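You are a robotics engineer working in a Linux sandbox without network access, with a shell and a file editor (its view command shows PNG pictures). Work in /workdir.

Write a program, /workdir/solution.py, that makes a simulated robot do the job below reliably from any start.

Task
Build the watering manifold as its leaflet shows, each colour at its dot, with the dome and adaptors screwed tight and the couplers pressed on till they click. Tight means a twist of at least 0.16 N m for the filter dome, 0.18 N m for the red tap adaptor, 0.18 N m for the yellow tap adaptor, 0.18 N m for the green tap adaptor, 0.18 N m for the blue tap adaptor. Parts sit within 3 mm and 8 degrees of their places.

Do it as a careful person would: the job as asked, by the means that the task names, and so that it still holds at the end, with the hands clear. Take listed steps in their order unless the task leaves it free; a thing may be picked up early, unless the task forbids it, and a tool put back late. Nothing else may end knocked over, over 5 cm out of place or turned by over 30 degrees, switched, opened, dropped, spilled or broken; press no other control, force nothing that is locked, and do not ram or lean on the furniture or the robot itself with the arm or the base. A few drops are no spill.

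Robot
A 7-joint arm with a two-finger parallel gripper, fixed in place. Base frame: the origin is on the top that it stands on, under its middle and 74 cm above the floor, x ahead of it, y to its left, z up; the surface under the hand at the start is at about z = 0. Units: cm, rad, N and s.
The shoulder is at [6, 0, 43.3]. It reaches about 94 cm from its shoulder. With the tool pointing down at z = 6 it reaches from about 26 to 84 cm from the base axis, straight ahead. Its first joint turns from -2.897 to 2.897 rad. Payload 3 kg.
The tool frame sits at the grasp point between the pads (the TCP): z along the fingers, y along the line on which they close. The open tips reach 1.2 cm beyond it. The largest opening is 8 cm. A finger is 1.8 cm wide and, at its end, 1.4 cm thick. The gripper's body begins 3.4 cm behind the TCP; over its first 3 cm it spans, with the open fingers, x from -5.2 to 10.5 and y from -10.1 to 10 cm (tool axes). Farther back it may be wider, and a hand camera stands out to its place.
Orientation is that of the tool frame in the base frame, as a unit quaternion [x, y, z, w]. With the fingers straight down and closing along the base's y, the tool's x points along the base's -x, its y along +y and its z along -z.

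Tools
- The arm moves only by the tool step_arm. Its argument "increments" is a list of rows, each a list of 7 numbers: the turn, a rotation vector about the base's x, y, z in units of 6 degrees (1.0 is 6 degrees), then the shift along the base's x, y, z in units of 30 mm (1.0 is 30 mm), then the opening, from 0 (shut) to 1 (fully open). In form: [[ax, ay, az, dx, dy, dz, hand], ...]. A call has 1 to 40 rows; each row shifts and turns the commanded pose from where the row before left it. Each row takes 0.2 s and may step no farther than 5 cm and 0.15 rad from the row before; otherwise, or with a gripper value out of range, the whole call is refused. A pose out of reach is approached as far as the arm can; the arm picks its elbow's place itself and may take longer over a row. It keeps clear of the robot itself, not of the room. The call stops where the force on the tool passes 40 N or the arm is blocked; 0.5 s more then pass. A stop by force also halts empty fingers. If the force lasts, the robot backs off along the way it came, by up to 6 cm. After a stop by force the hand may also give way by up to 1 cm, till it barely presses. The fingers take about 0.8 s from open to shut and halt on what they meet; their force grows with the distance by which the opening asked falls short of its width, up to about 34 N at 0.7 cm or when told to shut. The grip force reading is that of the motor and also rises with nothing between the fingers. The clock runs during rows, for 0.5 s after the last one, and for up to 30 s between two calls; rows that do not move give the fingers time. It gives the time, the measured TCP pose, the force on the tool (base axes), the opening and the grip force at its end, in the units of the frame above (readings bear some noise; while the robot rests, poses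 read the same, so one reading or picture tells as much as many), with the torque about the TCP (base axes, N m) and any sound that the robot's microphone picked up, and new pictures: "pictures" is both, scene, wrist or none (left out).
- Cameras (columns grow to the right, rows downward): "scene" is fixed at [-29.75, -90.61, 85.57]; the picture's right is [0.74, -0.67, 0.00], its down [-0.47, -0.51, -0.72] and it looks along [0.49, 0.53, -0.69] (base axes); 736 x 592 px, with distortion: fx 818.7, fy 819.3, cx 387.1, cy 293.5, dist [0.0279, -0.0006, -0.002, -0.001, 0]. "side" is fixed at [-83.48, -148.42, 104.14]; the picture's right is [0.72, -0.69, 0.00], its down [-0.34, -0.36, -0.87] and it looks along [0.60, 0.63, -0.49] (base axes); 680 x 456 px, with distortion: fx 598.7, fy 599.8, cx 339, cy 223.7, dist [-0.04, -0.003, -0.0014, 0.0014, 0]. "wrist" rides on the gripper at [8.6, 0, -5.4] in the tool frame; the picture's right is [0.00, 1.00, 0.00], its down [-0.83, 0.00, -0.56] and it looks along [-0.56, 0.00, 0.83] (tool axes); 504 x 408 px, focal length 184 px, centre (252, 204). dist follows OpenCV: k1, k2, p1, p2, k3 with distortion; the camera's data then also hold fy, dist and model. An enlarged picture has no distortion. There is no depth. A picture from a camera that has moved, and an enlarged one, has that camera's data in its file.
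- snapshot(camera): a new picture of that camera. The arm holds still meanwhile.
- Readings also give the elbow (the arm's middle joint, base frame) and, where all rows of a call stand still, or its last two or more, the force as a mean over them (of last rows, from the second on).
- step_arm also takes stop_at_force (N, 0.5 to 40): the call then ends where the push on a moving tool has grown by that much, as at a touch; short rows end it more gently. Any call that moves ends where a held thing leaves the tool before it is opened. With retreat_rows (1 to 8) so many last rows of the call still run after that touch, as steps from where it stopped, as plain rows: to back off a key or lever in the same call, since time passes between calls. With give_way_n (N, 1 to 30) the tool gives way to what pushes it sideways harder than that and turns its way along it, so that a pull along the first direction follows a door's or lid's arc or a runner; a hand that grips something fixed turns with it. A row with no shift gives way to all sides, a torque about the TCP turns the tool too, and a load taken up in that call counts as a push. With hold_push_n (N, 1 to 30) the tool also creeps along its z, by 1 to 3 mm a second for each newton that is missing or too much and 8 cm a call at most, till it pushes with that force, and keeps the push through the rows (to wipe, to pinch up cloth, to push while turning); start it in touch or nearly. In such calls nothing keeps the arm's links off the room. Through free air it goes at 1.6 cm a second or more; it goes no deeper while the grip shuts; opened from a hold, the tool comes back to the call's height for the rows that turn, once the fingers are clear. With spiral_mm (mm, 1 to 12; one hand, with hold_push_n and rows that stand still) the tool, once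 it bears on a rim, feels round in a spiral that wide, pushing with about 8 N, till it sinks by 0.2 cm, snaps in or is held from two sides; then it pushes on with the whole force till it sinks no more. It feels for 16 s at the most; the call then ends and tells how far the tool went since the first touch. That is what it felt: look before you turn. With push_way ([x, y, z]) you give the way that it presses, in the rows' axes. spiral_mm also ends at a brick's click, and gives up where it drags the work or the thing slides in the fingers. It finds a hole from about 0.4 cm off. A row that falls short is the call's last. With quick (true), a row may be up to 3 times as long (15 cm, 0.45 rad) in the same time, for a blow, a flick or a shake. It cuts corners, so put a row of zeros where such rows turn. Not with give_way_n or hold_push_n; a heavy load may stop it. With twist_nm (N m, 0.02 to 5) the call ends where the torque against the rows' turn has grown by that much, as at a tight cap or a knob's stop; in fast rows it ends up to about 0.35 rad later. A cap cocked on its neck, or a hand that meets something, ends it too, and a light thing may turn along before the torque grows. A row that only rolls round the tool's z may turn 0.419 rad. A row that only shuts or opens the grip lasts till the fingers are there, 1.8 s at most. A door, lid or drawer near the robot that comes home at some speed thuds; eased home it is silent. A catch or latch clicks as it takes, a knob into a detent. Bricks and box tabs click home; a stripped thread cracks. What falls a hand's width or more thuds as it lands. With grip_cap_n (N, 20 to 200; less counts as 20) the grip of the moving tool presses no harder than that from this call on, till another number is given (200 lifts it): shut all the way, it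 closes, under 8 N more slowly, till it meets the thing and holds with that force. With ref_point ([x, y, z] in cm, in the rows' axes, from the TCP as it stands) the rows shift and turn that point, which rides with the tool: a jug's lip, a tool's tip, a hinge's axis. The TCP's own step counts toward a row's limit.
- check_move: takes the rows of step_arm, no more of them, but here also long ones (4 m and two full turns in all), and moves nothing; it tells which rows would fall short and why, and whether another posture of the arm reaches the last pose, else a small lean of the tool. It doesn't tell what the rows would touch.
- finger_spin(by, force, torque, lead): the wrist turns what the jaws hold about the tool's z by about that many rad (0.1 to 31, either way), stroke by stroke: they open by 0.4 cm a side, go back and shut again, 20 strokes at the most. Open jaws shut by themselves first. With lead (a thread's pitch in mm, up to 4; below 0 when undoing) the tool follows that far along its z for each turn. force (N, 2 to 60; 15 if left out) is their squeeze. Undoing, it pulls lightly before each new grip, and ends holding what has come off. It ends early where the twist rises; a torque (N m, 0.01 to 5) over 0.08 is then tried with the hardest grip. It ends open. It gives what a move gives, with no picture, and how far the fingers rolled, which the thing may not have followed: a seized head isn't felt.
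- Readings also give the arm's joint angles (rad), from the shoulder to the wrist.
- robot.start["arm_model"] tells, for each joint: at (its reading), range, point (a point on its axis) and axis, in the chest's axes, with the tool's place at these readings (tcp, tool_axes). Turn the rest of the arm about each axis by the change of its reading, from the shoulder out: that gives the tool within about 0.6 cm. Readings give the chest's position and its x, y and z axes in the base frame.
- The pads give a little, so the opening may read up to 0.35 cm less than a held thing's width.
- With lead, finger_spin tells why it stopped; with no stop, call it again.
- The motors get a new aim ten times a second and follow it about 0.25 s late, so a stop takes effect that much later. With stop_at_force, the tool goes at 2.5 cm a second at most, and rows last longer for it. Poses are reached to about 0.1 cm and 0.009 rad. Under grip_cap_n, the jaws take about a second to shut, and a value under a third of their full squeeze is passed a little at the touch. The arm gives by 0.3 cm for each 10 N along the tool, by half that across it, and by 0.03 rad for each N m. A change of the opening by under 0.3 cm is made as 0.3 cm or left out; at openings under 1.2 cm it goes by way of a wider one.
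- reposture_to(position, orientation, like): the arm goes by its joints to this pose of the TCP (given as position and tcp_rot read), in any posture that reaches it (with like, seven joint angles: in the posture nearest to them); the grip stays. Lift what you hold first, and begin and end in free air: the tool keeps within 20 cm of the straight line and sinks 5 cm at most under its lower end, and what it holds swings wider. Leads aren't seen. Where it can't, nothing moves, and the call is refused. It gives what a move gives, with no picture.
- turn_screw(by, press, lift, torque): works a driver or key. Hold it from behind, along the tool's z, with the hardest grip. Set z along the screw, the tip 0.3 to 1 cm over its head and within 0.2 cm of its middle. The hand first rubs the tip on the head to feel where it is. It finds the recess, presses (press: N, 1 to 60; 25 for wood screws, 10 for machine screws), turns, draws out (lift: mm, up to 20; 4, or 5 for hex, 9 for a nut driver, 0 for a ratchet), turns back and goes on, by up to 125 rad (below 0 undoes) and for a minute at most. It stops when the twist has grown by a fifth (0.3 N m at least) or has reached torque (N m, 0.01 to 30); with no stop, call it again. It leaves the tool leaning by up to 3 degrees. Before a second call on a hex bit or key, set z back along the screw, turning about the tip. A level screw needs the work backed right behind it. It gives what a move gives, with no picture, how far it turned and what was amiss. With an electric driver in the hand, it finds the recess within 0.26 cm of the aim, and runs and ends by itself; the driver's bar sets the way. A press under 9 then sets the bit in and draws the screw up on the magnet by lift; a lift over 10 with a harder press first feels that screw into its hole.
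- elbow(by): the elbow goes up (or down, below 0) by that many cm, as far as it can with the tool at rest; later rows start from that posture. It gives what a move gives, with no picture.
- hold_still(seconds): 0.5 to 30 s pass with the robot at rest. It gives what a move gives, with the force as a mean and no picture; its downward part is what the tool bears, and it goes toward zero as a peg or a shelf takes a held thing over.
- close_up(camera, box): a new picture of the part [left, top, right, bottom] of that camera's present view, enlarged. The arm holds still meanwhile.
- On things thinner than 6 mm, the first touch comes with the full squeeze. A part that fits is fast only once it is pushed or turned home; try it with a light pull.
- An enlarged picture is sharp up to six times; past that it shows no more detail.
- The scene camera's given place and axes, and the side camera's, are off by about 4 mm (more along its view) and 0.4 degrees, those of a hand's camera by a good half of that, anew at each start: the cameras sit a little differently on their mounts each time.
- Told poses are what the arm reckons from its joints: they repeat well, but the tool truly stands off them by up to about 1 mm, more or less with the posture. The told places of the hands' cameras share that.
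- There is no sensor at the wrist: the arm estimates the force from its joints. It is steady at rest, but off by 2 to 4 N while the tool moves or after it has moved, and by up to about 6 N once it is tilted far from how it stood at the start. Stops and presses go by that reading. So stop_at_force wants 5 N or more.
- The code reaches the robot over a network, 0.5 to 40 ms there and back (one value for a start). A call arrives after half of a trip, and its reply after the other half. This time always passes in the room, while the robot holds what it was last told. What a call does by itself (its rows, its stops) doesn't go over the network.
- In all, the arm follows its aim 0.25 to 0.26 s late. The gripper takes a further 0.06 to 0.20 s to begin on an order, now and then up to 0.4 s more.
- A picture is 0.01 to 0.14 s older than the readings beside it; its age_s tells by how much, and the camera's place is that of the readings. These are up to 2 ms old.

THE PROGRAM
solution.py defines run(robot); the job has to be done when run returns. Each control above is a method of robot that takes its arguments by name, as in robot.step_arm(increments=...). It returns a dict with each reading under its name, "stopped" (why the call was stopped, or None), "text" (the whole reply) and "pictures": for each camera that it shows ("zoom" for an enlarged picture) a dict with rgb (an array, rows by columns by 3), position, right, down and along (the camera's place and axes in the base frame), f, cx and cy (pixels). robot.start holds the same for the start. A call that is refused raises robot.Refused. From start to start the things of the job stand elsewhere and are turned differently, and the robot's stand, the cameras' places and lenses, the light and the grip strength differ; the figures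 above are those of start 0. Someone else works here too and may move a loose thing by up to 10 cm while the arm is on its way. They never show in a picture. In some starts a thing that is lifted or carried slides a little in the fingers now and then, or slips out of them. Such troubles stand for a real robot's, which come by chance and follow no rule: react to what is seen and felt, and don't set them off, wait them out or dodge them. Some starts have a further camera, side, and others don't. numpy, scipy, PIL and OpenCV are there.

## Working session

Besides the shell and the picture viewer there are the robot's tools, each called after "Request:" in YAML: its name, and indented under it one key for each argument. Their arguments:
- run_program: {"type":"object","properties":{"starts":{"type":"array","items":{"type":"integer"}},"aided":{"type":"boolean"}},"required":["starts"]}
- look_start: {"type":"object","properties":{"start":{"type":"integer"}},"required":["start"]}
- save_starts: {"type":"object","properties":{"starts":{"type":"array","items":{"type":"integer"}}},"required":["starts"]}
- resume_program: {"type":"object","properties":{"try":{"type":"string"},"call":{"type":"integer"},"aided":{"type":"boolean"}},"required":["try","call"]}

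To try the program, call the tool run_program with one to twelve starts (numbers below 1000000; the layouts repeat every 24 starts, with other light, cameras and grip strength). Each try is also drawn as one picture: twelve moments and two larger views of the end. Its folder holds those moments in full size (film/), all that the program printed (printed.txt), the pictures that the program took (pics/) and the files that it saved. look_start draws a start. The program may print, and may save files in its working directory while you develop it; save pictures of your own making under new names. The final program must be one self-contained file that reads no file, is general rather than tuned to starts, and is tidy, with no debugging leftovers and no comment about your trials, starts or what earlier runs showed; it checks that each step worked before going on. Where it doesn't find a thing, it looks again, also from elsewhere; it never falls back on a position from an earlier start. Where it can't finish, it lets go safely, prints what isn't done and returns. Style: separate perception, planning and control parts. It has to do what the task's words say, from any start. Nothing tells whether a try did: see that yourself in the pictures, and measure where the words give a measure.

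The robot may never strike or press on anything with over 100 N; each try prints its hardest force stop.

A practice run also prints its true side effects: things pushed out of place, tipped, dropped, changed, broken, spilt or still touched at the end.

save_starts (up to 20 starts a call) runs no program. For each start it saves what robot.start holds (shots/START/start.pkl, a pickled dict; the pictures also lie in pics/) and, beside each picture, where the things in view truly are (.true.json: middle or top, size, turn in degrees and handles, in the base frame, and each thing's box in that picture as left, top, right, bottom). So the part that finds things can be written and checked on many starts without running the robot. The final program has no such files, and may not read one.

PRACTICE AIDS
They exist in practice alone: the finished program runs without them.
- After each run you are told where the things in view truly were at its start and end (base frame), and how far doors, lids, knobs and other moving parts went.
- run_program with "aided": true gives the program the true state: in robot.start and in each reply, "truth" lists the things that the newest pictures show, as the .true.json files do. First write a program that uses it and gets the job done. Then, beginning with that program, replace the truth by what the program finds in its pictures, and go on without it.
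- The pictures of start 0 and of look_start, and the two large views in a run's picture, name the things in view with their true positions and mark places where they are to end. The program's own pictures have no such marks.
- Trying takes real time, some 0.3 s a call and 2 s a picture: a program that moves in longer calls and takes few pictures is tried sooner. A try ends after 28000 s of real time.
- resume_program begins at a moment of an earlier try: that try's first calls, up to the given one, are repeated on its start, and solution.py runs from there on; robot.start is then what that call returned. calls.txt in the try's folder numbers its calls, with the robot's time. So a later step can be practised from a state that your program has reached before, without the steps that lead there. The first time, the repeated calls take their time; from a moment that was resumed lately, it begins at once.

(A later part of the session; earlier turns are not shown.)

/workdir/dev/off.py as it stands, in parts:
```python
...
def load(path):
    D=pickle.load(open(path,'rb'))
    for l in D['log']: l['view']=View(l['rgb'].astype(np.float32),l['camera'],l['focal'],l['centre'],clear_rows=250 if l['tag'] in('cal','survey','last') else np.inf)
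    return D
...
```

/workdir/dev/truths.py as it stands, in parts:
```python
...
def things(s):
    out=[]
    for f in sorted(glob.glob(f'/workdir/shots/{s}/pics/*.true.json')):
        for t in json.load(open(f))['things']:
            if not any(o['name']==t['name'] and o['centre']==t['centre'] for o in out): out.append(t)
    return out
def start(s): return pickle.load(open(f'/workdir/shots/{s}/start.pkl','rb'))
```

```bash
cd /workdir/dev; cat c1.py off.py t11.py t10.py truths.py xbase.py; ls ../runs | tail -30; ls ../shots
```

```text
import pickle
np.set_printoptions(precision=2, suppress=True, linewidth=160)
DOWN=np.diag([-1.,1,-1])
def looks(eyes,kin,joints,target,solids,distance,yaws=None,bearing=27,blockers=None):
    tools=[];pen=[]
    for yaw,lean,b,d in product(np.radians(np.arange(0,360,30)) if yaws is None else yaws,(0,-20,20,-40,40),(bearing,5,38),(distance,distance+7)):
        R=spin(Z,yaw)@DOWN@spin(Y,np.radians(lean)); local=eyes.mount[:3,3]+d*np.array([-np.sin(np.radians(b)),0,np.cos(np.radians(b))])
        T=pose(R,target-R@local); ob=np.degrees(angle_between(carry(T,eyes.mount[:3,3])-target,Z))
        tools.append(T); pen.append((lean/30)**2+((ob-25)/15)**2+0.5*(b!=bearing)+0.7*(d!=distance))
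    tools=np.array(tools); pen=np.array(pen)
    eye=(tools@eyes.mount)[:,None,:3,3]
    ok=(hand_clearance(tools,8,solids)>3)&~hidden(eye,target+ring(3,0.3,8),blockers).any(axis=1)&(pen<6)
    tools,pen=tools[ok],pen[ok]
    if not len(tools): return None
    q,c=kin.solve(tools[:,None],solids,near=joints,pull=0.4); i=np.argmin(c+pen)
    return q[i,0] if np.isfinite(c[i]) else None
def run(robot):
    d=Driver(robot); kin=Kinematics(robot.start['arm_model']); eyes=Eyes(robot,d.tool); log=[]
    T={}
    def seen(r):
        for t in r.get('truth',[]):
            if 'centre' in t: T[(t['name'],tuple(np.round(np.array(t['centre'][:2])/3)) if 'flow' in t['name'] else 0)]=t
    seen(robot.start)
    views=[View.of(p) for p in robot.start['pictures'].values()]
    M=find_manifold(views); B=find_bench(views,M)
    solids=room_solids(B)+manifold_solids(M)+[box(B,(-50,-50,0),(50,10,6.5))]; blockers=STAND+TRUNK+[room_solids(B)[1]]
    def go(q):
        w=kin.way(d.joints,q,solids,8)
        if w is None: print('NO WAY'); return False
        d.follow(w); d.rest(); return True
    def save(tag,view,**k): log.append(dict(tag=tag,rgb=view.rgb.astype(np.uint8),camera=view.camera,focal=view.focal,centre=view.centre,tool=d.tool,joints=d.joints,**k))
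    def wide(tag,**k):
        r=robot.snapshot(camera='wrist'); seen(r); save(tag,View.of(r['pictures']['wrist']),truth=r['truth'],**k)
    d.move(shifted(d.aim,max(36-d.tool[2,3],0)*Z))
    c=carry(M,DOTS.mean(axis=0))
    for yaw in (-90,-20,-160,90):
        q=looks(eyes,kin,d.joints,c,solids,24,yaws=yaw_of(M)+np.radians(yaw+180+np.array([-15,0,15])),bearing=15,blockers=blockers)
        if q is None or not go(q): print('no cal',yaw); continue
        wide('cal'); save('calzoom',eyes.close(d.tool,c,12.5))
    for x,y in ((-28,-8),(-28,-30),(0,-30),(28,-30),(28,-8)):
        q=looks(eyes,kin,d.joints,carry(B,[x,y,0]),solids,36,bearing=15,blockers=blockers)
        if q is None or not go(q): print('no survey',x,y); continue
        wide('survey')
    P=[t for t in T.values() if not any(n in t['name'] for n in('leaflet','manifold','block'))]
    print(len(P),'parts')
    while P:
        t=min(P,key=lambda t:np.linalg.norm(np.array(t['centre'])-d.tool[:3,3])); P.remove(t); c=np.array(t['centre'])+np.random.uniform(-.5,.5,3)*(1,1,0); c[2]=1.8
        q=looks(eyes,kin,d.joints,c,solids,20,blockers=blockers)
        if q is None or not go(q): print('no look',t['name'],c); continue
        save('part',eyes.close(d.tool,c,6),name=t['name'],target=c,thing=t)
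    wide('last')
    pickle.dump(dict(log=log,M=M,B=B,things=list(T.values())),open('log.pkl','wb'))
from lib import *
import pickle,glob,time
from PIL import Image
np.set_printoptions(precision=2,suppress=True,linewidth=200)
def load(path):
    D=pickle.load(open(path,'rb'))
    for l in D['log']: l['view']=View(l['rgb'].astype(np.float32),l['camera'],l['focal'],l['centre'],clear_rows=250 if l['tag'] in('cal','survey','last') else np.inf)
    return D
def calibrate(D,tag='calzoom'):
    V=[l['view'] for l in D['log'] if l['tag']==tag]
    M=find_manifold(V[:1]); S=[(v,n,p) for v in V for n,c,p in find_dots(v,M,0.8)]
    M,E,err=fit_manifold(M,S,True); return M,E,err,len(S)
def draw(view,part,size=300,radius=4.5):
    p=view.patch(part.middle,radius,size/2/radius); im=np.ascontiguousarray(np.nan_to_num(p.rgb).clip(0,255).astype(np.uint8))
    pts,_,w=Sketch(part.shape,part.pose,p.eye).edges()
    for u in p.project(carry(part.pose,pts)):
        cv2.circle(im,tuple(np.round((u-.5)*16).astype(int)),12,(255,0,255),-1,cv2.LINE_AA,4)
    cv2.putText(im,'%s %d %.2f'%(part.shape.name[-7:],round(np.degrees(part.tilt)),part.match),(3,14),0,.5,(0,0,0),3);cv2.putText(im,'%s %d %.2f'%(part.shape.name[-7:],round(np.degrees(part.tilt)),part.match),(3,14),0,.5,(255,255,255))
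    return im
def sheet(ims,cols,out):
    h=max(i.shape[0] for i in ims); w=max(i.shape[1] for i in ims); m=np.zeros((h*((len(ims)+cols-1)//cols),w*cols,3),np.uint8)
    for k,i in enumerate(ims): m[k//cols*h:k//cols*h+i.shape[0],k%cols*w:k%cols*w+i.shape[1]]=i
    Image.fromarray(m).save(out)
def kinds(name):
    c=name.split()[0]
    if c in COLOURS: return (ADAPTOR,COUPLER),c
    return (SCREEN,DOME,INSERT),None
from off import *
import sys
ims=[]
for path in sys.argv[1:]:
    D=load(path+'/log.pkl'); M,E,err,n=calibrate(D)
    V=[replace(l['view'],camera=l['camera']@E) for l in D['log'] if l['tag'] in('survey','cal','last')]
    B=find_bench(V,M); W=World(M,B); L=[t for t in D['things'] if t['name']=='leaflet']
    if L: F=flat_pose(*L[0]['centre'][:2],np.radians(L[0]['yaw']))@flat_pose(0,-9.65,0); d=inverse(F)@B; print(path,'leaflet err',d[:2,3],np.degrees(yaw_of(d)).round(1))
    P=[t for t in D['things'] if not any(n in t['name'] for n in('leaflet','manifold','block'))]; hits=np.zeros(len(P),int); should=np.zeros(len(P),int); false=[]
    for v in V:
        t0=time.time(); O=Overview(v,W); S=O.spots(); b=O.block(); dt=time.time()-t0
        im=np.nan_to_num(v.colours(O.grid)).astype(np.uint8); im[~O.clear]//=3; im=np.ascontiguousarray(im); got=set()
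        for s in S:
            i=np.unravel_index(np.linalg.norm(O.grid-s.place,axis=-1).argmin(),O.clear.shape); cv2.circle(im,(int(i[1]),int(i[0])),3,(255,0,255),1)
            dd=[np.linalg.norm(np.cross(np.array(t['centre'])-v.eye,unit(s.place-v.eye))) if s.colour in (None,t['name'].split()[0]) else 99 for t in P]; k=np.argmin(dd)
            if dd[k]<3.2: got|={j for j in range(len(P)) if dd[j]<3.2 and (s.colour is not None or P[j]['name'].split()[0] not in COLOURS)}
            else: false.append((s.colour or s.shapes[0].name,carry(inverse(B),s.place)[:2].round().tolist()))
        for k,t in enumerate(P):
            hits[k]+=k in got
            if O.sees(np.array(t['centre'])+ring(3,0,8)).all() and k not in got: print('  missed',t['name'],t['centre'],np.linalg.norm(v.eye-t['centre']).round())
        ims.append(cv2.resize(im[::-1],None,fx=.7,fy=.7,interpolation=cv2.INTER_AREA))
    print(path,'hits',hits,'false',false,'%.2f'%dt)
sheet(ims[:20],5,'m1.png')
from off import *
import sys
ims=[]
for path in sys.argv[1:]:
    D=load(path+'/log.pkl')
    for tag in('cal','calzoom'):
        M,E,err,n=calibrate(D,tag); print(tag,n,'err %.3f'%err,M[:3,3],np.degrees(yaw_of(M)).round(2),E[:3,3],np.degrees(Rotation.from_matrix(E[:3,:3]).as_rotvec()))
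    occ=manifold_solids(M)+STAND+[room_solids(D['B'])[1]]
    for l in D['log']:
        if l['tag']!='part': continue
        v=replace(l['view'],camera=l['camera']@E); t=l['thing']; t0=time.time()
        p=identify(v,l['target'],*kinds(t['name']),occ)
        print('%-20s %-13s'%(t['name'],p.shape.name),p.middle-t['centre'],'tilt',t['tilt'],round(np.degrees(p.tilt)),'dyaw %.0f'%(np.degrees(wrapped(np.arctan2(p.axis[1],p.axis[0])-np.radians(t['yaw'])))*(t['tilt']>5)),'match %.2f'%p.match,'%.1fs'%(time.time()-t0))
        ims.append(draw(v,p,260,4.2 if p.shape is not INSERT else 2.2))
sheet(ims,7,'m1.png')
import json,glob,pickle,numpy as np
def things(s):
    out=[]
    for f in sorted(glob.glob(f'/workdir/shots/{s}/pics/*.true.json')):
        for t in json.load(open(f))['things']:
            if not any(o['name']==t['name'] and o['centre']==t['centre'] for o in out): out.append(t)
    return out
def start(s): return pickle.load(open(f'/workdir/shots/{s}/start.pkl','rb'))
import pickle
np.set_printoptions(precision=2, suppress=True, linewidth=160)
def brief(d):
    skip=('elbow','chest','joints allow','tcp_rot','joint angles')
    return '; '.join(l for l in d['text'].split('\n') if not l.startswith(skip+('stops so',))).replace("the commanded pose now lies on the row's line, as far along as the tool got",'')
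def downR(yaw,tilt=0): return spin(Z,np.radians(yaw))@np.diag([-1.,1,-1])@spin(Y,np.radians(tilt))
class Exp:
    def __init__(s,robot):
        s.r=robot; s.d=Driver(robot); s.k=Kinematics({'range':[[-2.86234, 2.86234], [-1.72788, 1.72788], [-2.86234, 2.86234], [0.10472, 3.03687], [-2.86234, 2.86234], [-0.57596, 3.12414], [-3.64774, 2.07694]]})
        s.M=flat_pose(39.43,-32.34,np.radians(-86))
        s.solids=[box(pose(),(-200,20,0),(200,200,200)),box(pose(),(-200,-200,-50),(200,200,0)),box(pose(),(68,-200,0),(200,200,200)),box(pose(spin(Y,0.47),(48.3,-34.8,0)),(0,-21,0),(10,21,30)),box(s.M,(-18,-5.5,0),(18,5.5,7.5))]
        s.extra=[box(s.M,(-16,-2,0),(16,2,12.5)),post(pose(),1.5,0,6,19,-59.6),box(pose(),(5,-80,0),(48,5,3.0))]
    def goto(s,T,then=None):
        st=np.array([T] if then is None else [T,then])[None]
        q,c=s.k.solve(st,s.solids,near=s.d.joints)
        assert np.isfinite(c[0]),'unreachable'
        w=s.k.way(s.d.joints,q[0,0],s.solids+s.extra,s.d.width,load=np.array([[0,0,4.]]))
        if w is None: print('NO WAY'); w=s.k.way(s.d.joints,q[0,0],s.solids,s.d.width)
        t=s.d.reply['time_s']
        s.d.follow(w,0.5 if s.d.opening==0 else 1.6); print('goto',len(w),'t %.1f'%(s.d.reply['time_s']-t),'cost %.1f'%c[0],q[0,0],'dq',np.abs(s.d.joints-q[0,0]).max().round(2),'err',s.d.tool[:3,3]-T[:3,3])
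    def truth(s,*names):
        r=s.r.snapshot(camera='scene')
        out=[t for t in r['truth'] if any(n in t['name'] for n in names)]
        for t in out: print('   TRUTH',{k:t[k] for k in t if k not in('size','box')})
        return out
    def zoom(s,P=(0,0,1),rad=4):
        v=np.array([[0,1,0],[-0.8272,0,-0.5619],[-0.5619,0,0.8272]])@(np.array(P)-[8.63,0,-5.48])
        u=np.array([252+183.7*v[0]/v[2],204+183.7*v[1]/v[2]]); h=183.7*rad/v[2]; w=h*504/408
        return s.r.close_up(camera='wrist',box=[float(u[0]-w),float(u[1]-h),float(u[0]+w),float(u[1]+h)])
    def scene(s,box=(340,130,600,340)): return s.r.close_up(camera='scene',box=list(box))
    def p(s,tag): print(tag,':',brief(s.d.reply))
    def pick(s,T,opening,back=7,cap=200):
        pre=T@pose(position=(0,0,-back))
        s.goto(pre,T); s.d.set_opening(opening); s.d.move(T,speed=5); s.p('at grasp'); s.d.set_opening(0,grip_cap_n=cap); s.p('shut')
        s.d.move(shifted(s.d.tool,9*Z)); s.p('lifted')
    def tr(s,*names,cam='wrist'):
        out=[t for t in s.r.snapshot(camera=cam)['truth'] if any(n in t['name'] for n in names)]
        for t in out: print('   T',t['name'],t['centre'],'yaw',t['yaw'],'tilt',t['tilt'],t['foot_top_z'])
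        return out
    def stand(s,name,centre,yaw,length,hold,radius,spot,tilts):
        a=np.array([np.cos(np.radians(yaw)),np.sin(np.radians(yaw)),0]); P=axis_pose(np.array(centre)-length/2*a,a)
        c=carry(P,[0,0,hold]); best=None
        for tilt in tilts:
            z=-np.cos(np.radians(tilt))*Z-abs(np.sin(np.radians(tilt)))*a
            for y in (np.cross(Z,a),-np.cross(Z,a)):
                R=np.column_stack([np.cross(y,z),y,z])
                if (R[2,0]>0)!=(tilt>0): continue
                for dz in (0.1,0.3,0.45,0.6):
                    G=pose(R,c+dz*Z); cl=hand_clearance(G[None],2*radius+2,s.solids)[0]
                    if cl>0.3: break
                g=inverse(P)@G
                Ts=np.array([flat_pose(*spot,np.radians(y))@g for y in range(0,360,15)])
                q,cc=s.k.solve(Ts[:,None],s.solids,near=s.d.joints); c2=hand_clearance(Ts,2*radius+2,s.solids); cc[c2<0.15]=np.inf
                cost=s.k.solve(G[None,None],s.solids)[1][0]+cc.min()
                print(tilt,dz,'clear',cl,c2.max(),'cost',cost)
                if cl>0.15 and np.isfinite(cost) and (best is None or cost<best[0]): best=(cost,G,Ts[np.argmin(cc)])
        _,G,T=best
        s.pick(G,2*radius+2); s.zoom((0,0,0),5); s.tr(name)
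        s.goto(shifted(T,5*Z),T); s.d.move(shifted(T,-0.5*Z),speed=2,stop_at_force=5); s.p('set'); print(T[:3,3]); s.tr(name)
        s.d.set_opening(2*radius+2); s.d.move(s.d.tool@pose(position=(0,0,-8))); return s.tr(name)[0]
002_start0
004_start0
005_start0
006_start0
007_start0
008_start0
009_start0
010_start0
011_start0
012_start0
013_start0
014_start0
015_start0
016_start0
017_start0
019_start0
019_start13
0
1
10
11
12
13
2
24
25
26
27
28
29
3
30
31
32
33
34
35
36
37
4
5
6
7
8
9
```

View /workdir/start0/pics/000_scene.png

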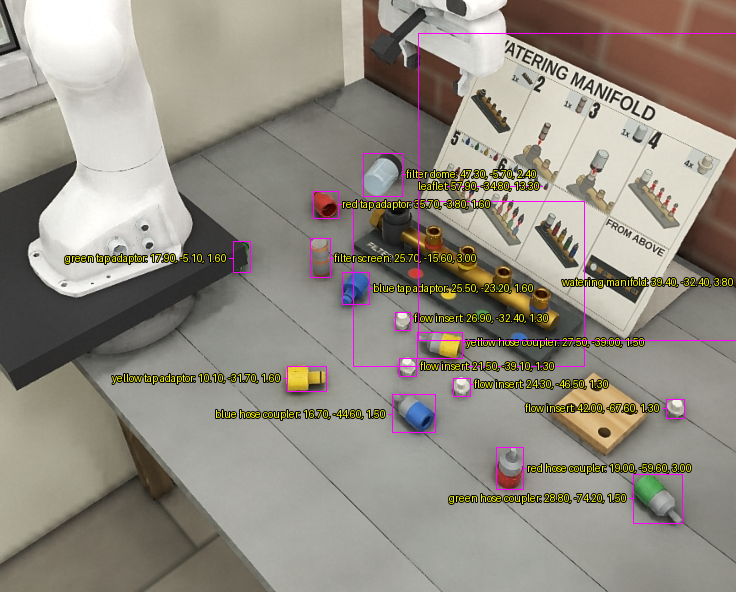

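```bash
cd /workdir/dev; cat e3.py e4.py e9.py e10.py; python3 - <<'E'
import json,glob
t=json.load(open('../shots/0/pics/000_scene.true.json')) if glob.glob('../shots/0/pics/000_scene.true.json') else None
print(glob.glob('../shots/0/*'), glob.glob('../shots/0/pics/*'))
print(json.dumps(t)[:2500])
E
```

```text
def run(robot):
    e=Exp(robot); d=e.d
    H=carry(e.M,[-13.5,0,0]); O=[carry(e.M,[-6+6.5*k,0,0]) for k in range(4)]
    # screen
    e.pick(pose(downR(0),(25.7,-15.6,5.2)),4.5,cap=20); e.zoom((0,0,2))
    e.goto(pose(downR(0),H+14*Z)); d.rest(2); e.p('above')
    d.move(pose(downR(0),H+7.5*Z),speed=2,stop_at_force=6); e.p('down'); d.rest(2); e.p('rest'); e.truth('screen','manifold'); e.zoom((0,0,2))
    d.set_opening(4.0); d.move(shifted(d.tool,8*Z)); e.truth('screen','manifold')
    # insert
    e.pick(pose(downR(0),(26.9,-32.4,2.7)),3.5); e.zoom((0,0,1),2.5)
    e.goto(pose(downR(0),O[1]+12*Z)); d.rest(2); e.p('above')
    d.move(pose(downR(0),O[1]+7.5*Z),speed=2,stop_at_force=6); e.p('down'); d.rest(2); e.p('rest'); e.truth('insert'); e.zoom((0,0,1),2.5)
    d.set_opening(3.0); d.move(shifted(d.tool,8*Z)); e.truth('insert'); e.scene()
    # dome
    a=np.array([np.cos(np.radians(-158)),np.sin(np.radians(-158)),0]); P=axis_pose(np.array([47.3,-5.7,2.4])-3.2*a,a)
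    c=carry(P,[0,0,4.0])
    for tilt in (50,-38):
        z=-np.cos(np.radians(tilt))*Z-abs(np.sin(np.radians(tilt)))*a
        for y in (np.cross(Z,a),-np.cross(Z,a)):
            R=np.column_stack([np.cross(y,z),y,z])
            if (R[2,0]>0)==(tilt>0): T=pose(R,c-0.3*z); print(tilt,hand_clearance(T[None],7,e.solids),e.k.solve(T[None,None],e.solids)); 
            if (R[2,0]>0)==(tilt>0) and tilt==-38: G=T
    e.pick(G,7); e.zoom((0,0,0),5); e.truth('dome')
    g=inverse(P)@G
    Ts=np.array([flat_pose(36,-12,np.radians(y))@g for y in range(0,360,15)])
    q,c=e.k.solve(Ts[:,None],e.solids,near=d.joints); c[hand_clearance(Ts,7,e.solids)<0.3]=np.inf; print(c)
    T=Ts[np.argmin(c)]
    e.goto(shifted(T,5*Z),T); d.move(shifted(T,-0.5*Z),speed=2,stop_at_force=5); e.p('set'); print(T[:3,3]); e.truth('dome')
    d.set_opening(7); d.move(d.tool@pose(position=(0,0,-8))); e.truth('dome'); e.scene()
def run(robot):
    e=Exp(robot); d=e.d; d.opening=0
    q0=d.joints.copy(); print(q0)
    def rp(q,like=True,quiet=False):
        T=tool_pose(q); t=d.reply['time_s']; qs=d.joints.copy()
        try:
            d.note(robot.reposture_to(position=T[:3,3].tolist(),orientation=Rotation.from_matrix(T[:3,:3]).as_quat().tolist(),**({'like':q.tolist()} if like else {})))
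            if not quiet: print('  ok  ',q,'dq',(d.joints-q),'t %.1f'%(d.reply['time_s']-t),d.reply['stopped'])
            return True
        except robot.Refused as x:
            print('  REF ',q,x); return False
    g=np.array([-0.5,0.0,0,2.5,0,0.6,0])
    print('repeat'); 
    for i in range(3):
        if rp(q0+.5*(g-q0)): rp(q0)
    print('small legs')
    for f in np.linspace(0,1,11)[1:]: rp(q0+f*(g-q0))
    print('back')
    for f in np.linspace(1,0,11)[1:]: rp(q0+f*(g-q0),quiet=True)
    print('empty')
    d.move(shifted(d.tool,-9*Z),speed=5); d.set_opening(5); d.move(shifted(d.tool,9*Z))
    for f in (.5,1):
        if rp(q0+f*(g-q0)): rp(q0)
    g=np.array([0.2,-1.33,-0.7,2.85,-0.68,1.55,0.01])
    for f in (.25,.5):
        if rp(q0+f*(g-q0)): rp(q0)
    rp(np.array([-0.5,0.0,0,2.3,0,0.8,0]))
    rng=np.random.default_rng(0); n=0
    while n<20:
        q=np.array([-0.7,0,0,2.4,0,0.6,-0.8])+rng.uniform(-1,1,7)*[0.6,0.5,0.8,0.5,2.6,1.0,2.6]
        Q=np.linspace(d.joints,q,30); T=tool_pose(Q)
        if not np.isfinite(e.k.strain(q)) or hand_clearance(T,3,e.solids+e.extra).min()<5.9 or arm_clearance(Q,e.solids).min()<3 or T[:,1,3].max()>0: continue
        rp(q); n+=1
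def run(robot):
    e=Exp(robot); d=e.d; d.opening=7
    H=carry(e.M,[-13.5,0,0]); O=[carry(e.M,[-6+6.5*k,0,0]) for k in range(4)]
    d.move(shifted(d.tool,8*Z)); d.set_opening(5)
    t=e.stand('yellow tap',(10.1,-31.7,1.6),-35,5.0,2.2,1.6,(22,-30),(-36,54))
    e.pick(pose(downR(0),(*t['centre'][:2],2.3)),5); e.zoom((0,0,0),4); e.tr('yellow tap')
    e.goto(pose(downR(4),O[1]+13*Z)); d.rest(2); e.p('above'); e.zoom((0,0,2),5)
    d.move(pose(downR(4),O[1]+8*Z),speed=2,stop_at_force=6); e.p('down'); d.rest(2); e.p('rest'); e.tr('yellow tap'); e.zoom((0,0,2),5); e.scene()
    z=d.tool[2,3]
    for i in range(15):
        d.set_opening(4.0)
        d.move(pose(downR(4+45),O[1]+z*Z)); d.set_opening(0); b=d.reply['wrist_torque'][2]
        aim=pose(downR(4-45),O[1]+(z-0.05)*Z)
        d.step([[0,0,-90/6/8,0,0,-0.05/3/8]]*8,aim,twist_nm=0.2); z-=0.05
        print(i,'t %.1f'%d.reply['time_s'],np.degrees(yaw_of(d.tool)).round(1),'z',d.tool[2,3],'tq',b,d.reply['wrist_torque'],d.reply['force'],d.width,d.reply['stopped'],[(t['yaw'],t['foot_top_z']) for t in robot.snapshot(camera='wrist')['truth'] if 'yellow tap' in t['name']])
        if d.reply['stopped']: break
    print(d.joints)
def run(robot):
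    e=Exp(robot); d=e.d; d.opening=4
    H=carry(e.M,[-13.5,0,0]); O=[carry(e.M,[-6+6.5*k,0,0]) for k in range(4)]
    d.set_opening(4.5)
    T=pose(downR(30),O[1]+8.7*Z)
    d.go_by_joints(e.k.solve(T[None,None],e.solids,near=d.joints,pull=3)[0][0,0]); print(d.aim[:3,3],d.tool[:3,3])
    for i in range(2):
        d.move(pose(downR(-30),O[1]+8.7*Z)); print(d.aim[:3,3],d.tool[:3,3])
        d.move(pose(downR(60),O[1]+8.7*Z)); print(d.aim[:3,3],d.tool[:3,3])
    d.set_opening(0); e.p('shut')
    aim=d.aim@pose(spin(Z,0.8)); d.move(aim)
    for i in range(26):
        aim=d.aim@pose(spin(Z,0.05)); d.move(aim); d.aim=aim
        t=[t for t in robot.snapshot(camera='wrist')['truth'] if 'yellow tap' in t['name'] or 'manif' in t['name']] if i%2 else []
        print(i,'aim %.1f'%np.degrees(yaw_of(aim)),np.degrees(yaw_of(d.tool)).round(1),d.reply['wrist_torque'],d.reply['force'],d.width,[x['yaw'] for x in t],[l for l in d.reply['text'].split('\n') if 'sound' in l or 'hear' in l or 'stopped' in l])
    d.set_opening(4.5); print(d.aim[:3,3],d.tool[:3,3]); d.move(shifted(d.aim,8*Z))
    e.pick(pose(downR(0),(19,-59.6,3.7)),5); e.zoom((0,0,0),4); e.tr('red hose')
    e.goto(pose(downR(4),O[1]+17*Z)); d.rest(2); e.p('above'); e.zoom((0,0,2),5)
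    d.move(pose(downR(4),O[1]+11*Z),speed=2,stop_at_force=6); e.p('down'); e.tr('red hose'); e.zoom((0,0,2),5); e.scene()
    for i in range(16):
        d.move(shifted(d.aim,-0.12*Z)); e.p('push'); 
        if i%2: e.tr('red hose')
        if d.reply['stopped']: break
    d.set_opening(4.5); d.move(shifted(d.aim,8*Z)); e.tr('red hose','yellow tap'); e.scene()
['../shots/0/start.pkl', '../shots/0/pics'] ['../shots/0/pics/000_wrist.true.json', '../shots/0/pics/000_scene.png', '../shots/0/pics/000_side.true.json', '../shots/0/pics/000_wrist.json', '../shots/0/pics/000_scene.json', '../shots/0/pics/000_scene.true.json', '../shots/0/pics/000_wrist.png', '../shots/0/pics/000_side.json', '../shots/0/pics/000_side.png']
{"time_s": 0.0, "things": [{"name": "watering manifold", "centre": [39.4, -32.4, 3.8], "size": [36.0, 11.0, 7.5], "yaw": -86.0, "tilt": 0, "foot_top_z": [0.0, 7.5], "box": [353, 201, 584, 366]}, {"name": "filter screen", "centre": [25.7, -15.6, 3.0], "size": [2.5, 2.5, 6.0], "yaw": 25.0, "tilt": 0, "foot_top_z": [0.0, 6.0], "box": [310, 238, 330, 277]}, {"name": "flow insert", "centre": [26.9, -32.4, 1.3], "size": [2.2, 2.2, 2.5], "yaw": 58.0, "tilt": 0, "foot_top_z": [0.0, 2.5], "box": [395, 312, 410, 330]}, {"name": "flow insert", "centre": [21.5, -39.1, 1.3], "size": [2.2, 2.2, 2.5], "yaw": 56.0, "tilt": 0, "foot_top_z": [0.0, 2.5], "box": [399, 358, 416, 376]}, {"name": "flow insert", "centre": [24.3, -46.5, 1.3], "size": [2.2, 2.2, 2.5], "yaw": 107.0, "tilt": 0, "foot_top_z": [0.0, 2.5], "box": [453, 378, 470, 396]}, {"name": "flow insert", "centre": [42.0, -67.6, 1.3], "size": [2.2, 2.2, 2.5], "yaw": -173.0, "tilt": 0, "foot_top_z": [0.0, 2.5], "box": [666, 399, 684, 418]}, {"name": "filter dome", "centre": [47.3, -5.7, 2.4], "size": [4.8, 4.8, 6.4], "yaw":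 -158.0, "tilt": 90, "foot_top_z": [0.0, 4.8], "box": [363, 153, 402, 196]}, {"name": "red tap adaptor", "centre": [35.7, -3.8, 1.6], "size": [3.2, 3.2, 5.0], "yaw": 82.0, "tilt": 90, "foot_top_z": [0.0, 3.2], "box": [313, 191, 338, 218]}, {"name": "red hose coupler", "centre": [19.0, -59.6, 3.0], "size": [3.0, 3.0, 6.0], "yaw": 155.0, "tilt": 0, "foot_top_z": [0.0, 6.0], "box": [496, 447, 523, 489]}, {"name": "yellow tap adaptor", "centre": [10.1, -31.7, 1.6], "size": [3.2, 3.2, 5.0], "yaw": -35.0, "tilt": 90, "foot_top_z": [0.0, 3.2], "box": [287, 366, 326, 391]}, {"name": "yellow hose coupler", "centre": [27.5, -39.0, 1.5], "size": [3.0, 3.0, 6.0], "yaw": 120.0, "tilt": 90, "foot_top_z": [0.0, 3.0], "box": [417, 332, 462, 358]}, {"name": "green tap adaptor", "centre": [17.9, -5.1, 1.6], "size": [3.2, 3.2, 5.0], "yaw": 34.0, "tilt": 90, "foot_top_z": [0.0, 3.2], "box": [233, 241, 250, 272]}, {"name": "green hose coupler", "centre": [28.8, -74.2, 1.5], "size": [3.0, 3.0, 6.0], "yaw": -102.0, "tilt": 90, "foot_top_z": [0.0, 3.0], "box": [633, 474, 682, 523]}, {"name": "blue tap adaptor", "centre": [25.5, -23.2, 1.6], "size": [3.2, 3.2, 5.0], "yaw": -151.0, "tilt": 90, "foot_top_z": [0.0, 3.2], "box": [342, 272, 369, 304]}, {"name": "blue hose coupler", "centre": [16.7, -44.6, 1.5], "size": [3.0, 3.0, 6.0], "yaw": 91.0, "tilt": 90, "foot_top_z": [0.0, 3.0], "box": [392, 394, 435, 432]}, {"name": "le
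```

```bash
cd /workdir/dev; python3 - <<'E'
from truths import *
from lib import *
from collections import Counter
C=Counter()
for s in range(14):
    T=things(s)
    L=[t for t in T if t['name']=='leaflet']; M=[t for t in T if 'manif' in t['name']]
    st=start(s)
    print(s,len(T),'M',M[0]['centre'][:2],M[0]['yaw'],'L',L[0]['yaw'] if L else None,list(st['pictures']), 'pos',st['position'], 'chest',st['chest position'])
    print('   ',' '.join('%s:%d@%.0f'%(''.join(w[0] for w in t['name'].split()),t['tilt'],np.hypot(*t['centre'][:2])) for t in T if not any(n in t['name'] for n in('leaflet','manifold'))))
    for t in T: C[(t['name'].split()[-1],t['tilt'])]+=1
print(sorted(C.items()))
print(start(0).keys()); print(start(0)['arm_model'])
E
```

```text
0 16 M [39.4, -32.4] -86.0 L -90.0 ['scene', 'wrist', 'side'] pos [43.75, -20.78, 29.37] chest [-0.0, 0.03, 43.3]
    fs:0@30 fi:0@42 fi:0@45 fi:0@52 fi:0@80 fd:90@48 rta:90@36 rhc:0@63 yta:90@33 yhc:90@48 gta:90@19 ghc:90@80 bta:90@34 bhc:90@48
1 16 M [36.0, 40.4] 1.0 L 0.0 ['scene', 'wrist', 'side'] pos [32.29, 36.22, 31.39] chest [0.0, -0.02, 43.29]
    fs:0@28 fi:0@59 fi:0@84 fi:0@77 fi:0@48 fd:90@41 rta:90@28 rhc:90@65 yta:90@38 yhc:90@40 gta:90@27 ghc:90@76 bta:90@34 bhc:90@54
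2 15 M [40.2, -36.0] -92.0 L None ['scene', 'wrist', 'side'] pos [1.94, -42.83, 34.93] chest [0.01, 0.01, 43.28]
    fs:0@37 fi:0@69 fi:0@85 fi:0@49 fi:0@77 fd:90@49 rta:90@25 rhc:90@55 yta:90@27 yhc:90@47 gta:90@29 ghc:90@67 bta:90@43 bhc:90@55
3 16 M [40.1, 3.0] -90.0 L -90.0 ['scene', 'wrist', 'side'] pos [44.62, -11.48, 25.97] chest [0.02, -0.01, 43.3]
    fs:0@43 fi:0@31 fi:0@33 fi:0@35 fi:0@54 fd:90@60 rta:0@32 rhc:90@31 yta:90@32 yhc:90@25 gta:90@47 ghc:90@43 bhc:90@26 ib:0@41
4 15 M [46.5, -8.7] -141.0 L None ['scene', 'wrist', 'side'] pos [41.64, 24.92, 36.21] chest [-0.0, 0.01, 43.3]
    fs:0@63 fi:0@37 fi:0@34 fi:0@32 fi:0@36 fd:90@65 rta:90@52 rhc:90@18 yta:90@33 yhc:90@26 gta:90@50 ghc:90@20 bta:0@40 bhc:90@22
5 16 M [39.5, 37.3] -90.0 L None ['scene', 'wrist', 'side'] pos [43.55, 3.94, 32.66] chest [-0.0, -0.01, 43.31]
    fs:0@75 fi:0@24 fi:0@57 fi:0@43 fi:0@46 fd:90@82 rta:90@63 rhc:90@19 yta:90@49 yhc:90@38 gta:0@61 ghc:90@40 bta:90@69 bhc:90@29 ib:0@36
6 15 M [38.6, -18.1] -134.0 L None ['scene', 'wrist', 'side'] pos [49.03, 14.63, 35.64] chest [0.01, 0.0, 43.3]
    fs:0@60 fi:0@27 fi:0@47 fi:0@26 fi:0@44 fd:90@58 rta:90@39 rhc:90@20 yta:90@39 yhc:90@32 gta:90@48 ghc:0@26 bta:90@48 bhc:90@23
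7 16 M [39.5, -34.8] -89.0 L -89.0 ['scene', 'wrist', 'side'] pos [44.44, -19.4, 34.78] chest [-0.02, -0.0, 43.3]
    fs:0@42 fi:0@80 fi:0@79 fi:0@47 fi:0@49 fd:90@27 rta:90@21 rhc:90@57 yta:90@32 yhc:90@38 gta:90@27 ghc:90@68 bta:90@38 bhc:90@55
8 16 M [33.4, 40.0] -1.0 L 0.0 ['scene', 'wrist', 'side'] pos [7.09, 41.86, 34.0] chest [-0.0, -0.01, 43.29]
    fs:0@38 fi:0@54 fi:0@83 fi:0@87 fi:0@80 fd:90@35 rta:90@24 rhc:90@66 yta:90@37 yhc:90@49 gta:90@27 ghc:90@74 bta:90@34 bhc:0@55
9 16 M [38.7, -29.6] -87.0 L -90.0 ['scene', 'wrist', 'side'] pos [31.49, -35.15, 33.19] chest [-0.01, 0.0, 43.3]
    fs:0@38 fi:0@70 fi:0@85 fi:0@60 fi:0@63 fd:90@29 rta:90@23 rhc:0@56 yta:90@26 yhc:90@43 gta:90@19 ghc:0@63 bta:90@35 bhc:0@54
10 15 M [55.3, -1.5] -138.0 L None ['scene', 'wrist', 'side'] pos [41.65, 24.92, 35.85] chest [-0.01, 0.02, 43.31]
    fs:0@62 fi:0@50 fi:0@28 fi:0@50 fi:0@42 fd:90@77 rta:90@66 rhc:90@26 yta:90@45 yhc:0@37 gta:90@68 ghc:90@30 bta:90@60 bhc:90@27
11 16 M [39.0, 15.2] -90.0 L -90.0 ['scene', 'wrist', 'side'] pos [25.66, 32.83, 32.17] chest [0.01, 0.02, 43.3]
    fs:0@65 fi:0@27 fi:0@45 fi:0@31 fi:0@53 fd:0@51 rta:90@41 rhc:90@19 yta:90@42 yhc:90@27 gta:90@50 ghc:90@28 bta:90@34 bhc:90@27
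12 16 M [35.9, -38.3] -178.0 L 180.0 ['scene', 'wrist', 'side'] pos [32.48, -32.26, 32.56] chest [0.0, -0.01, 43.31]
    fs:0@58 fi:0@43 fi:0@39 fi:0@47 fi:0@38 fd:90@74 rta:90@64 rhc:90@24 yta:90@42 yhc:90@33 gta:90@82 ghc:90@24 bta:0@51 bhc:0@31
13 16 M [35.7, 40.5] 179.0 L 0.0 ['scene', 'wrist', 'side'] pos [4.84, 40.31, 33.78] chest [0.02, 0.01, 43.3]
    fs:0@29 fi:0@65 fi:116@82 fi:0@71 fi:0@76 fd:90@36 rta:90@21 rhc:90@50 yta:90@31 yhc:90@39 gta:90@27 ghc:0@63 bta:90@28 bhc:90@40
[(('adaptor', 0), 4), (('adaptor', 90), 51), (('block', 0), 2), (('coupler', 0), 9), (('coupler', 90), 47), (('dome', 0), 1), (('dome', 90), 13), (('insert', 0), 55), (('insert', 116), 1), (('leaflet', 0), 9), (('manifold', 0), 14), (('screen', 0), 14)]
dict_keys(['stopped', 'text', 'time_s', 'position', 'tcp_rot', 'force', 'wrist_torque', 'width', 'grasp_force', 'joint angles', 'elbow', 'chest position', 'chest axes', 'pictures', 'arm_model'])
{'at': [-0.50143, -0.11781, -0.00122, 2.60962, -0.00035, 0.64926, -0.50178], 'range': [[-2.86234, 2.86234], [-1.72788, 1.72788], [-2.86234, 2.86234], [0.10472, 3.03687], [-2.86234, 2.86234], [-0.57596, 3.12414], [-3.64774, 2.07694]], 'point': [[6.0, 0.0, 0.0], [6.0, 0.0, 0.0], [2.75, 1.78, 31.38], [9.92, -2.16, 32.35], [36.04, -16.51, 6.77], [36.04, -16.51, 6.77], [43.76, -20.75, -3.93]], 'axis': [[0.0, 0.0, 1.0], [0.4807, 0.8769, 0.0], [-0.103, 0.0565, 0.9931], [0.4817, 0.8763, 0.0001], [0.5302, -0.2913, -0.7963], [0.4815, 0.8764, 0.0], [0.0004, -0.0002, -1.0]], 'slides': [False, False, False, False, False, False, False], 'tcp': [43.76, -20.76, -13.93], 'tool_axes': [[-1.0, 0.0005, -0.0004], [0.0005, 1.0, -0.0002], [0.0004, -0.0002, -1.0]]}
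```

View /workdir/dev/m1.png

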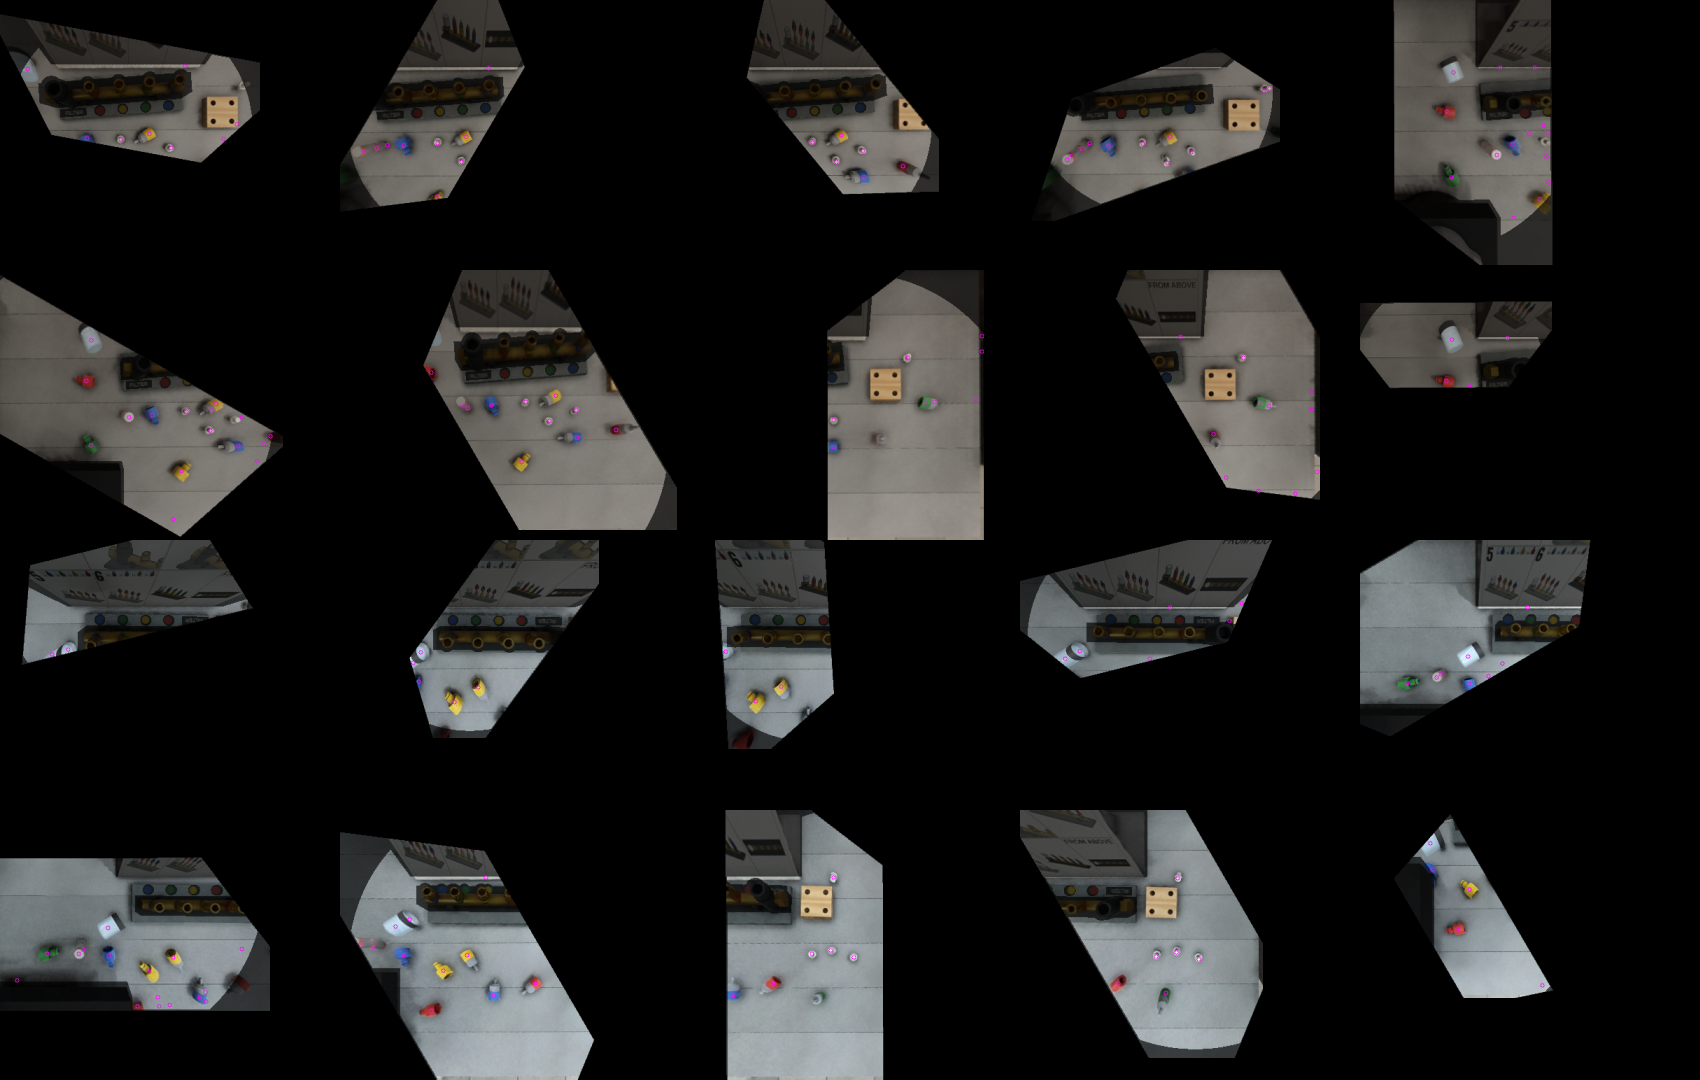

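```bash
cd /workdir/runs; grep -h "^push\|^down\|^rest\|^set" 017_start0/printed.txt | cut -c1-330 | head -30; echo; grep -l "heard" */printed.txt; grep -h "^push\|^down\|^rest\|^set" 00[5-9]_start0/printed.txt 01[0-4]_start0/printed.txt | cut -c1-300 | head -40
```

```text
down : time_s: 502.3; position: [39.45, -32.87, 12.99]; force: [-1.0, 1.8, 3.7]; wrist_torque: [-0.04, 0.02, 0.11]; width: 2.58; grasp_force: 33.5; stopped in row 12: the force on the tool changed by as much as was asked; 
push : time_s: 503.1; position: [39.47, -32.84, 13.0]; force: [-1.9, 0.5, 2.4]; wrist_torque: [-0.05, 0.03, 0.09]; width: 2.58; grasp_force: 33.9
push : time_s: 503.8; position: [39.47, -32.85, 12.99]; force: [-1.7, 1.8, 5.0]; wrist_torque: [-0.02, 0.0, 0.09]; width: 2.58; grasp_force: 34.1
push : time_s: 504.6; position: [39.47, -32.87, 12.98]; force: [-3.4, 3.2, 10.6]; wrist_torque: [0.04, 0.03, 0.07]; width: 2.58; grasp_force: 33.9
push : time_s: 505.3; position: [39.47, -32.87, 12.98]; force: [-3.9, 4.1, 13.2]; wrist_torque: [0.04, 0.04, 0.08]; width: 2.58; grasp_force: 33.3
push : time_s: 506.0; position: [39.47, -32.87, 12.97]; force: [-4.6, 4.8, 15.4]; wrist_torque: [0.05, 0.07, 0.08]; width: 2.58; grasp_force: 34.4
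push : time_s: 506.8; position: [39.47, -32.87, 12.97]; force: [-5.6, 5.9, 18.2]; wrist_torque: [0.07, 0.09, 0.06]; width: 2.58; grasp_force: 34.0
push : time_s: 507.5; position: [39.47, -32.87, 12.96]; force: [-6.0, 6.5, 21.0]; wrist_torque: [0.1, 0.13, 0.08]; width: 2.58; grasp_force: 34.2
push : time_s: 508.2; position: [39.41, -32.85, 12.86]; force: [-8.5, 7.6, 22.6]; wrist_torque: [0.05, -0.09, 0.08]; width: 2.58; grasp_force: 34.4; heard: snap
push : time_s: 509.0; position: [39.41, -32.85, 12.86]; force: [-8.3, 7.7, 26.5]; wrist_torque: [0.13, -0.03, 0.07]; width: 2.58; grasp_force: 33.7
push : time_s: 509.7; position: [39.41, -32.85, 12.86]; force: [-8.6, 8.3, 28.8]; wrist_torque: [0.15, 0.0, 0.06]; width: 2.58; grasp_force: 34.1
push : time_s: 510.5; position: [39.42, -32.85, 12.81]; force: [-9.1, 8.6, 30.2]; wrist_torque: [0.11, -0.01, 0.1]; width: 2.58; grasp_force: 33.5
push : time_s: 511.2; position: [39.46, -32.86, 12.8]; force: [-9.9, 9.7, 33.0]; wrist_torque: [0.1, 0.02, 0.15]; width: 2.58; grasp_force: 34.1
push : time_s: 512.2; position: [39.44, -32.84, 12.8]; force: [-1.1, 1.0, 0.3]; wrist_torque: [-0.07, -0.06, 0.1]; width: 2.58; grasp_force: 34.2; stopped in row 1: the force on the tool passed its limit at 42 N (the readings are from after the stop); the commanded pose is now the measured one

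017_start0/printed.txt
down : time_s: 25.6; position: [38.47, -18.92, 11.24]; force: [-1.1, 0.8, 1.5]; wrist_torque: [-0.03, 0.04, 0.19]; width: 2.51; grasp_force: 20.3; stopped in row 9: the force on the tool changed by as much as was asked; the commanded pose now lies on the row's line, as far along as the tool got
rest : time_s: 26.5; position: [38.47, -18.91, 11.24]; force: [-0.9, 1.0, 0.9]; mean force: [-0.85, 0.93, 0.94]; wrist_torque: [-0.07, 0.03, 0.19]; width: 2.51; grasp_force: 20.9
down : time_s: 47.0; position: [39.51, -32.91, 9.34]; force: [0.1, -1.0, -1.6]; wrist_torque: [-0.11, -0.13, 0.07]; width: 2.03; grasp_force: 34.4; stopped in row 9: the force on the tool changed by as much as was asked; the commanded pose now lies on the row's line, as far along as the tool got
rest : time_s: 48.0; position: [39.51, -32.91, 9.34]; force: [0.4, -1.3, -2.1]; mean force: [0.36, -1.2, -2.06]; wrist_torque: [-0.09, -0.11, 0.06]; width: 2.03; grasp_force: 33.9
down8 : time_s: 49.2; position: [39.49, -32.9, 9.31]; force: [-1.0, 0.0, 0.1]; wrist_torque: [-0.08, -0.1, 0.1]; width: 2.03; grasp_force: 33.8; stopped in row 4: the force on the tool changed by as much as was asked; the commanded pose now lies on the row's line, as far along as the tool got
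rest : time_s: 50.1; position: [39.49, -32.91, 9.31]; force: [-1.0, 0.3, -0.2]; mean force: [-1.14, 0.25, -0.18]; wrist_torque: [-0.05, -0.07, 0.08]; width: 2.03; grasp_force: 34.3
down12 : time_s: 51.5; position: [39.51, -32.9, 9.2]; force: [-0.7, 0.4, 0.1]; wrist_torque: [-0.07, -0.12, 0.1]; width: 2.03; grasp_force: 33.9; stopped in row 4: the force on the tool changed by as much as was asked; the commanded pose now lies on the row's line, as far along as the tool got
rest : time_s: 52.4; position: [39.51, -32.9, 9.2]; force: [1.0, -1.1, -0.4]; mean force: [0.55, -0.78, -0.28]; wrist_torque: [-0.07, -0.13, 0.11]; width: 2.03; grasp_force: 34.2
down18 : time_s: 54.1; position: [39.56, -32.94, 8.99]; force: [1.1, -1.3, -1.0]; wrist_torque: [-0.12, -0.07, 0.12]; width: 2.03; grasp_force: 33.7; stopped in row 5: the force on the tool changed by as much as was asked; the commanded pose now lies on the row's line, as far along as the tool got
rest : time_s: 55.0; position: [39.56, -32.94, 8.99]; force: [1.0, -1.3, -1.3]; mean force: [1.19, -1.32, -1.49]; wrist_torque: [-0.09, -0.06, 0.15]; width: 2.03; grasp_force: 34.3
down25 : time_s: 56.6; position: [39.57, -32.93, 8.85]; force: [-4.8, 4.2, 20.4]; wrist_torque: [0.09, 0.03, 0.18]; width: 2.03; grasp_force: 33.5
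rest : time_s: 57.5; position: [39.57, -32.93, 8.85]; force: [-5.0, 4.1, 20.6]; mean force: [-4.96, 4.18, 20.59]; wrist_torque: [0.02, 0.02, 0.18]; width: 2.03; grasp_force: 33.8
down6 : time_s: 67.5; position: [38.47, -18.85, 13.22]; force: [-1.2, 1.2, 0.4]; wrist_torque: [-0.08, -0.15, 0.25]; width: 0.0; grasp_force: 24.1; stopped in row 16: the force on the tool changed by as much as was asked; the commanded pose now lies on the row's line, as far along as the tool got
rest : time_s: 68.4; position: [38.47, -18.86, 13.22]; force: [-1.2, 1.3, 0.2]; mean force: [-1.16, 1.36, 0.31]; wrist_torque: [-0.08, -0.14, 0.23]; width: 0.0; grasp_force: 24.1
down12 : time_s: 69.7; position: [38.49, -18.87, 13.22]; force: [-1.5, 0.8, 0.7]; wrist_torque: [-0.1, -0.03, 0.08]; width: 0.0; grasp_force: 23.6; stopped in row 4: the force on the tool changed by as much as was asked; the commanded pose now lies on the row's line, as far along as the tool got
rest : time_s: 70.6; position: [38.49, -18.86, 13.23]; force: [-1.6, 0.9, -0.1]; mean force: [-1.52, 0.92, 0.12]; wrist_torque: [-0.08, -0.06, 0.09]; width: 0.0; grasp_force: 23.9
down20 : time_s: 72.0; position: [38.51, -18.89, 13.23]; force: [-1.4, 1.3, 0.1]; wrist_torque: [0.01, -0.05, 0.04]; width: 0.0; grasp_force: 0.0; stops so far: 1, the hardest at 40 N; stopped in row 5: the force on the tool passed its limit at 40 N (the readings are from after the stop); the comman
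rest : time_s: 72.9; position: [38.51, -18.89, 13.23]; force: [-1.4, 1.5, -0.2]; mean force: [-1.42, 1.38, -0.06]; wrist_torque: [-0.01, -0.05, 0.05]; width: 0.0; grasp_force: 0.1; stops so far: 1, the hardest at 40 N
set : time_s: 102.9; position: [42.21, -7.83, 4.2]; force: [-4.5, 1.9, 2.7]; wrist_torque: [-0.1, -0.19, 0.47]; width: 4.71; grasp_force: 33.9; stops so far: 1, the hardest at 40 N; stopped in row 14: the force on the tool changed by as much as was asked; the commanded pose now lies on the row's lin
down : time_s: 124.4; position: [38.49, -18.85, 11.78]; force: [-1.4, 1.6, 0.5]; wrist_torque: [-0.22, 0.01, 0.07]; width: 4.81; grasp_force: 33.8; stops so far: 1, the hardest at 40 N; stopped in row 20: the force on the tool changed by as much as was asked; the commanded pose now lies on the row's
rest : time_s: 125.3; position: [38.49, -18.85, 11.78]; force: [-1.6, 1.6, 0.2]; mean force: [-1.78, 1.59, 0.12]; wrist_torque: [-0.21, -0.01, 0.07]; width: 4.81; grasp_force: 34.2; stops so far: 1, the hardest at 40 N
```

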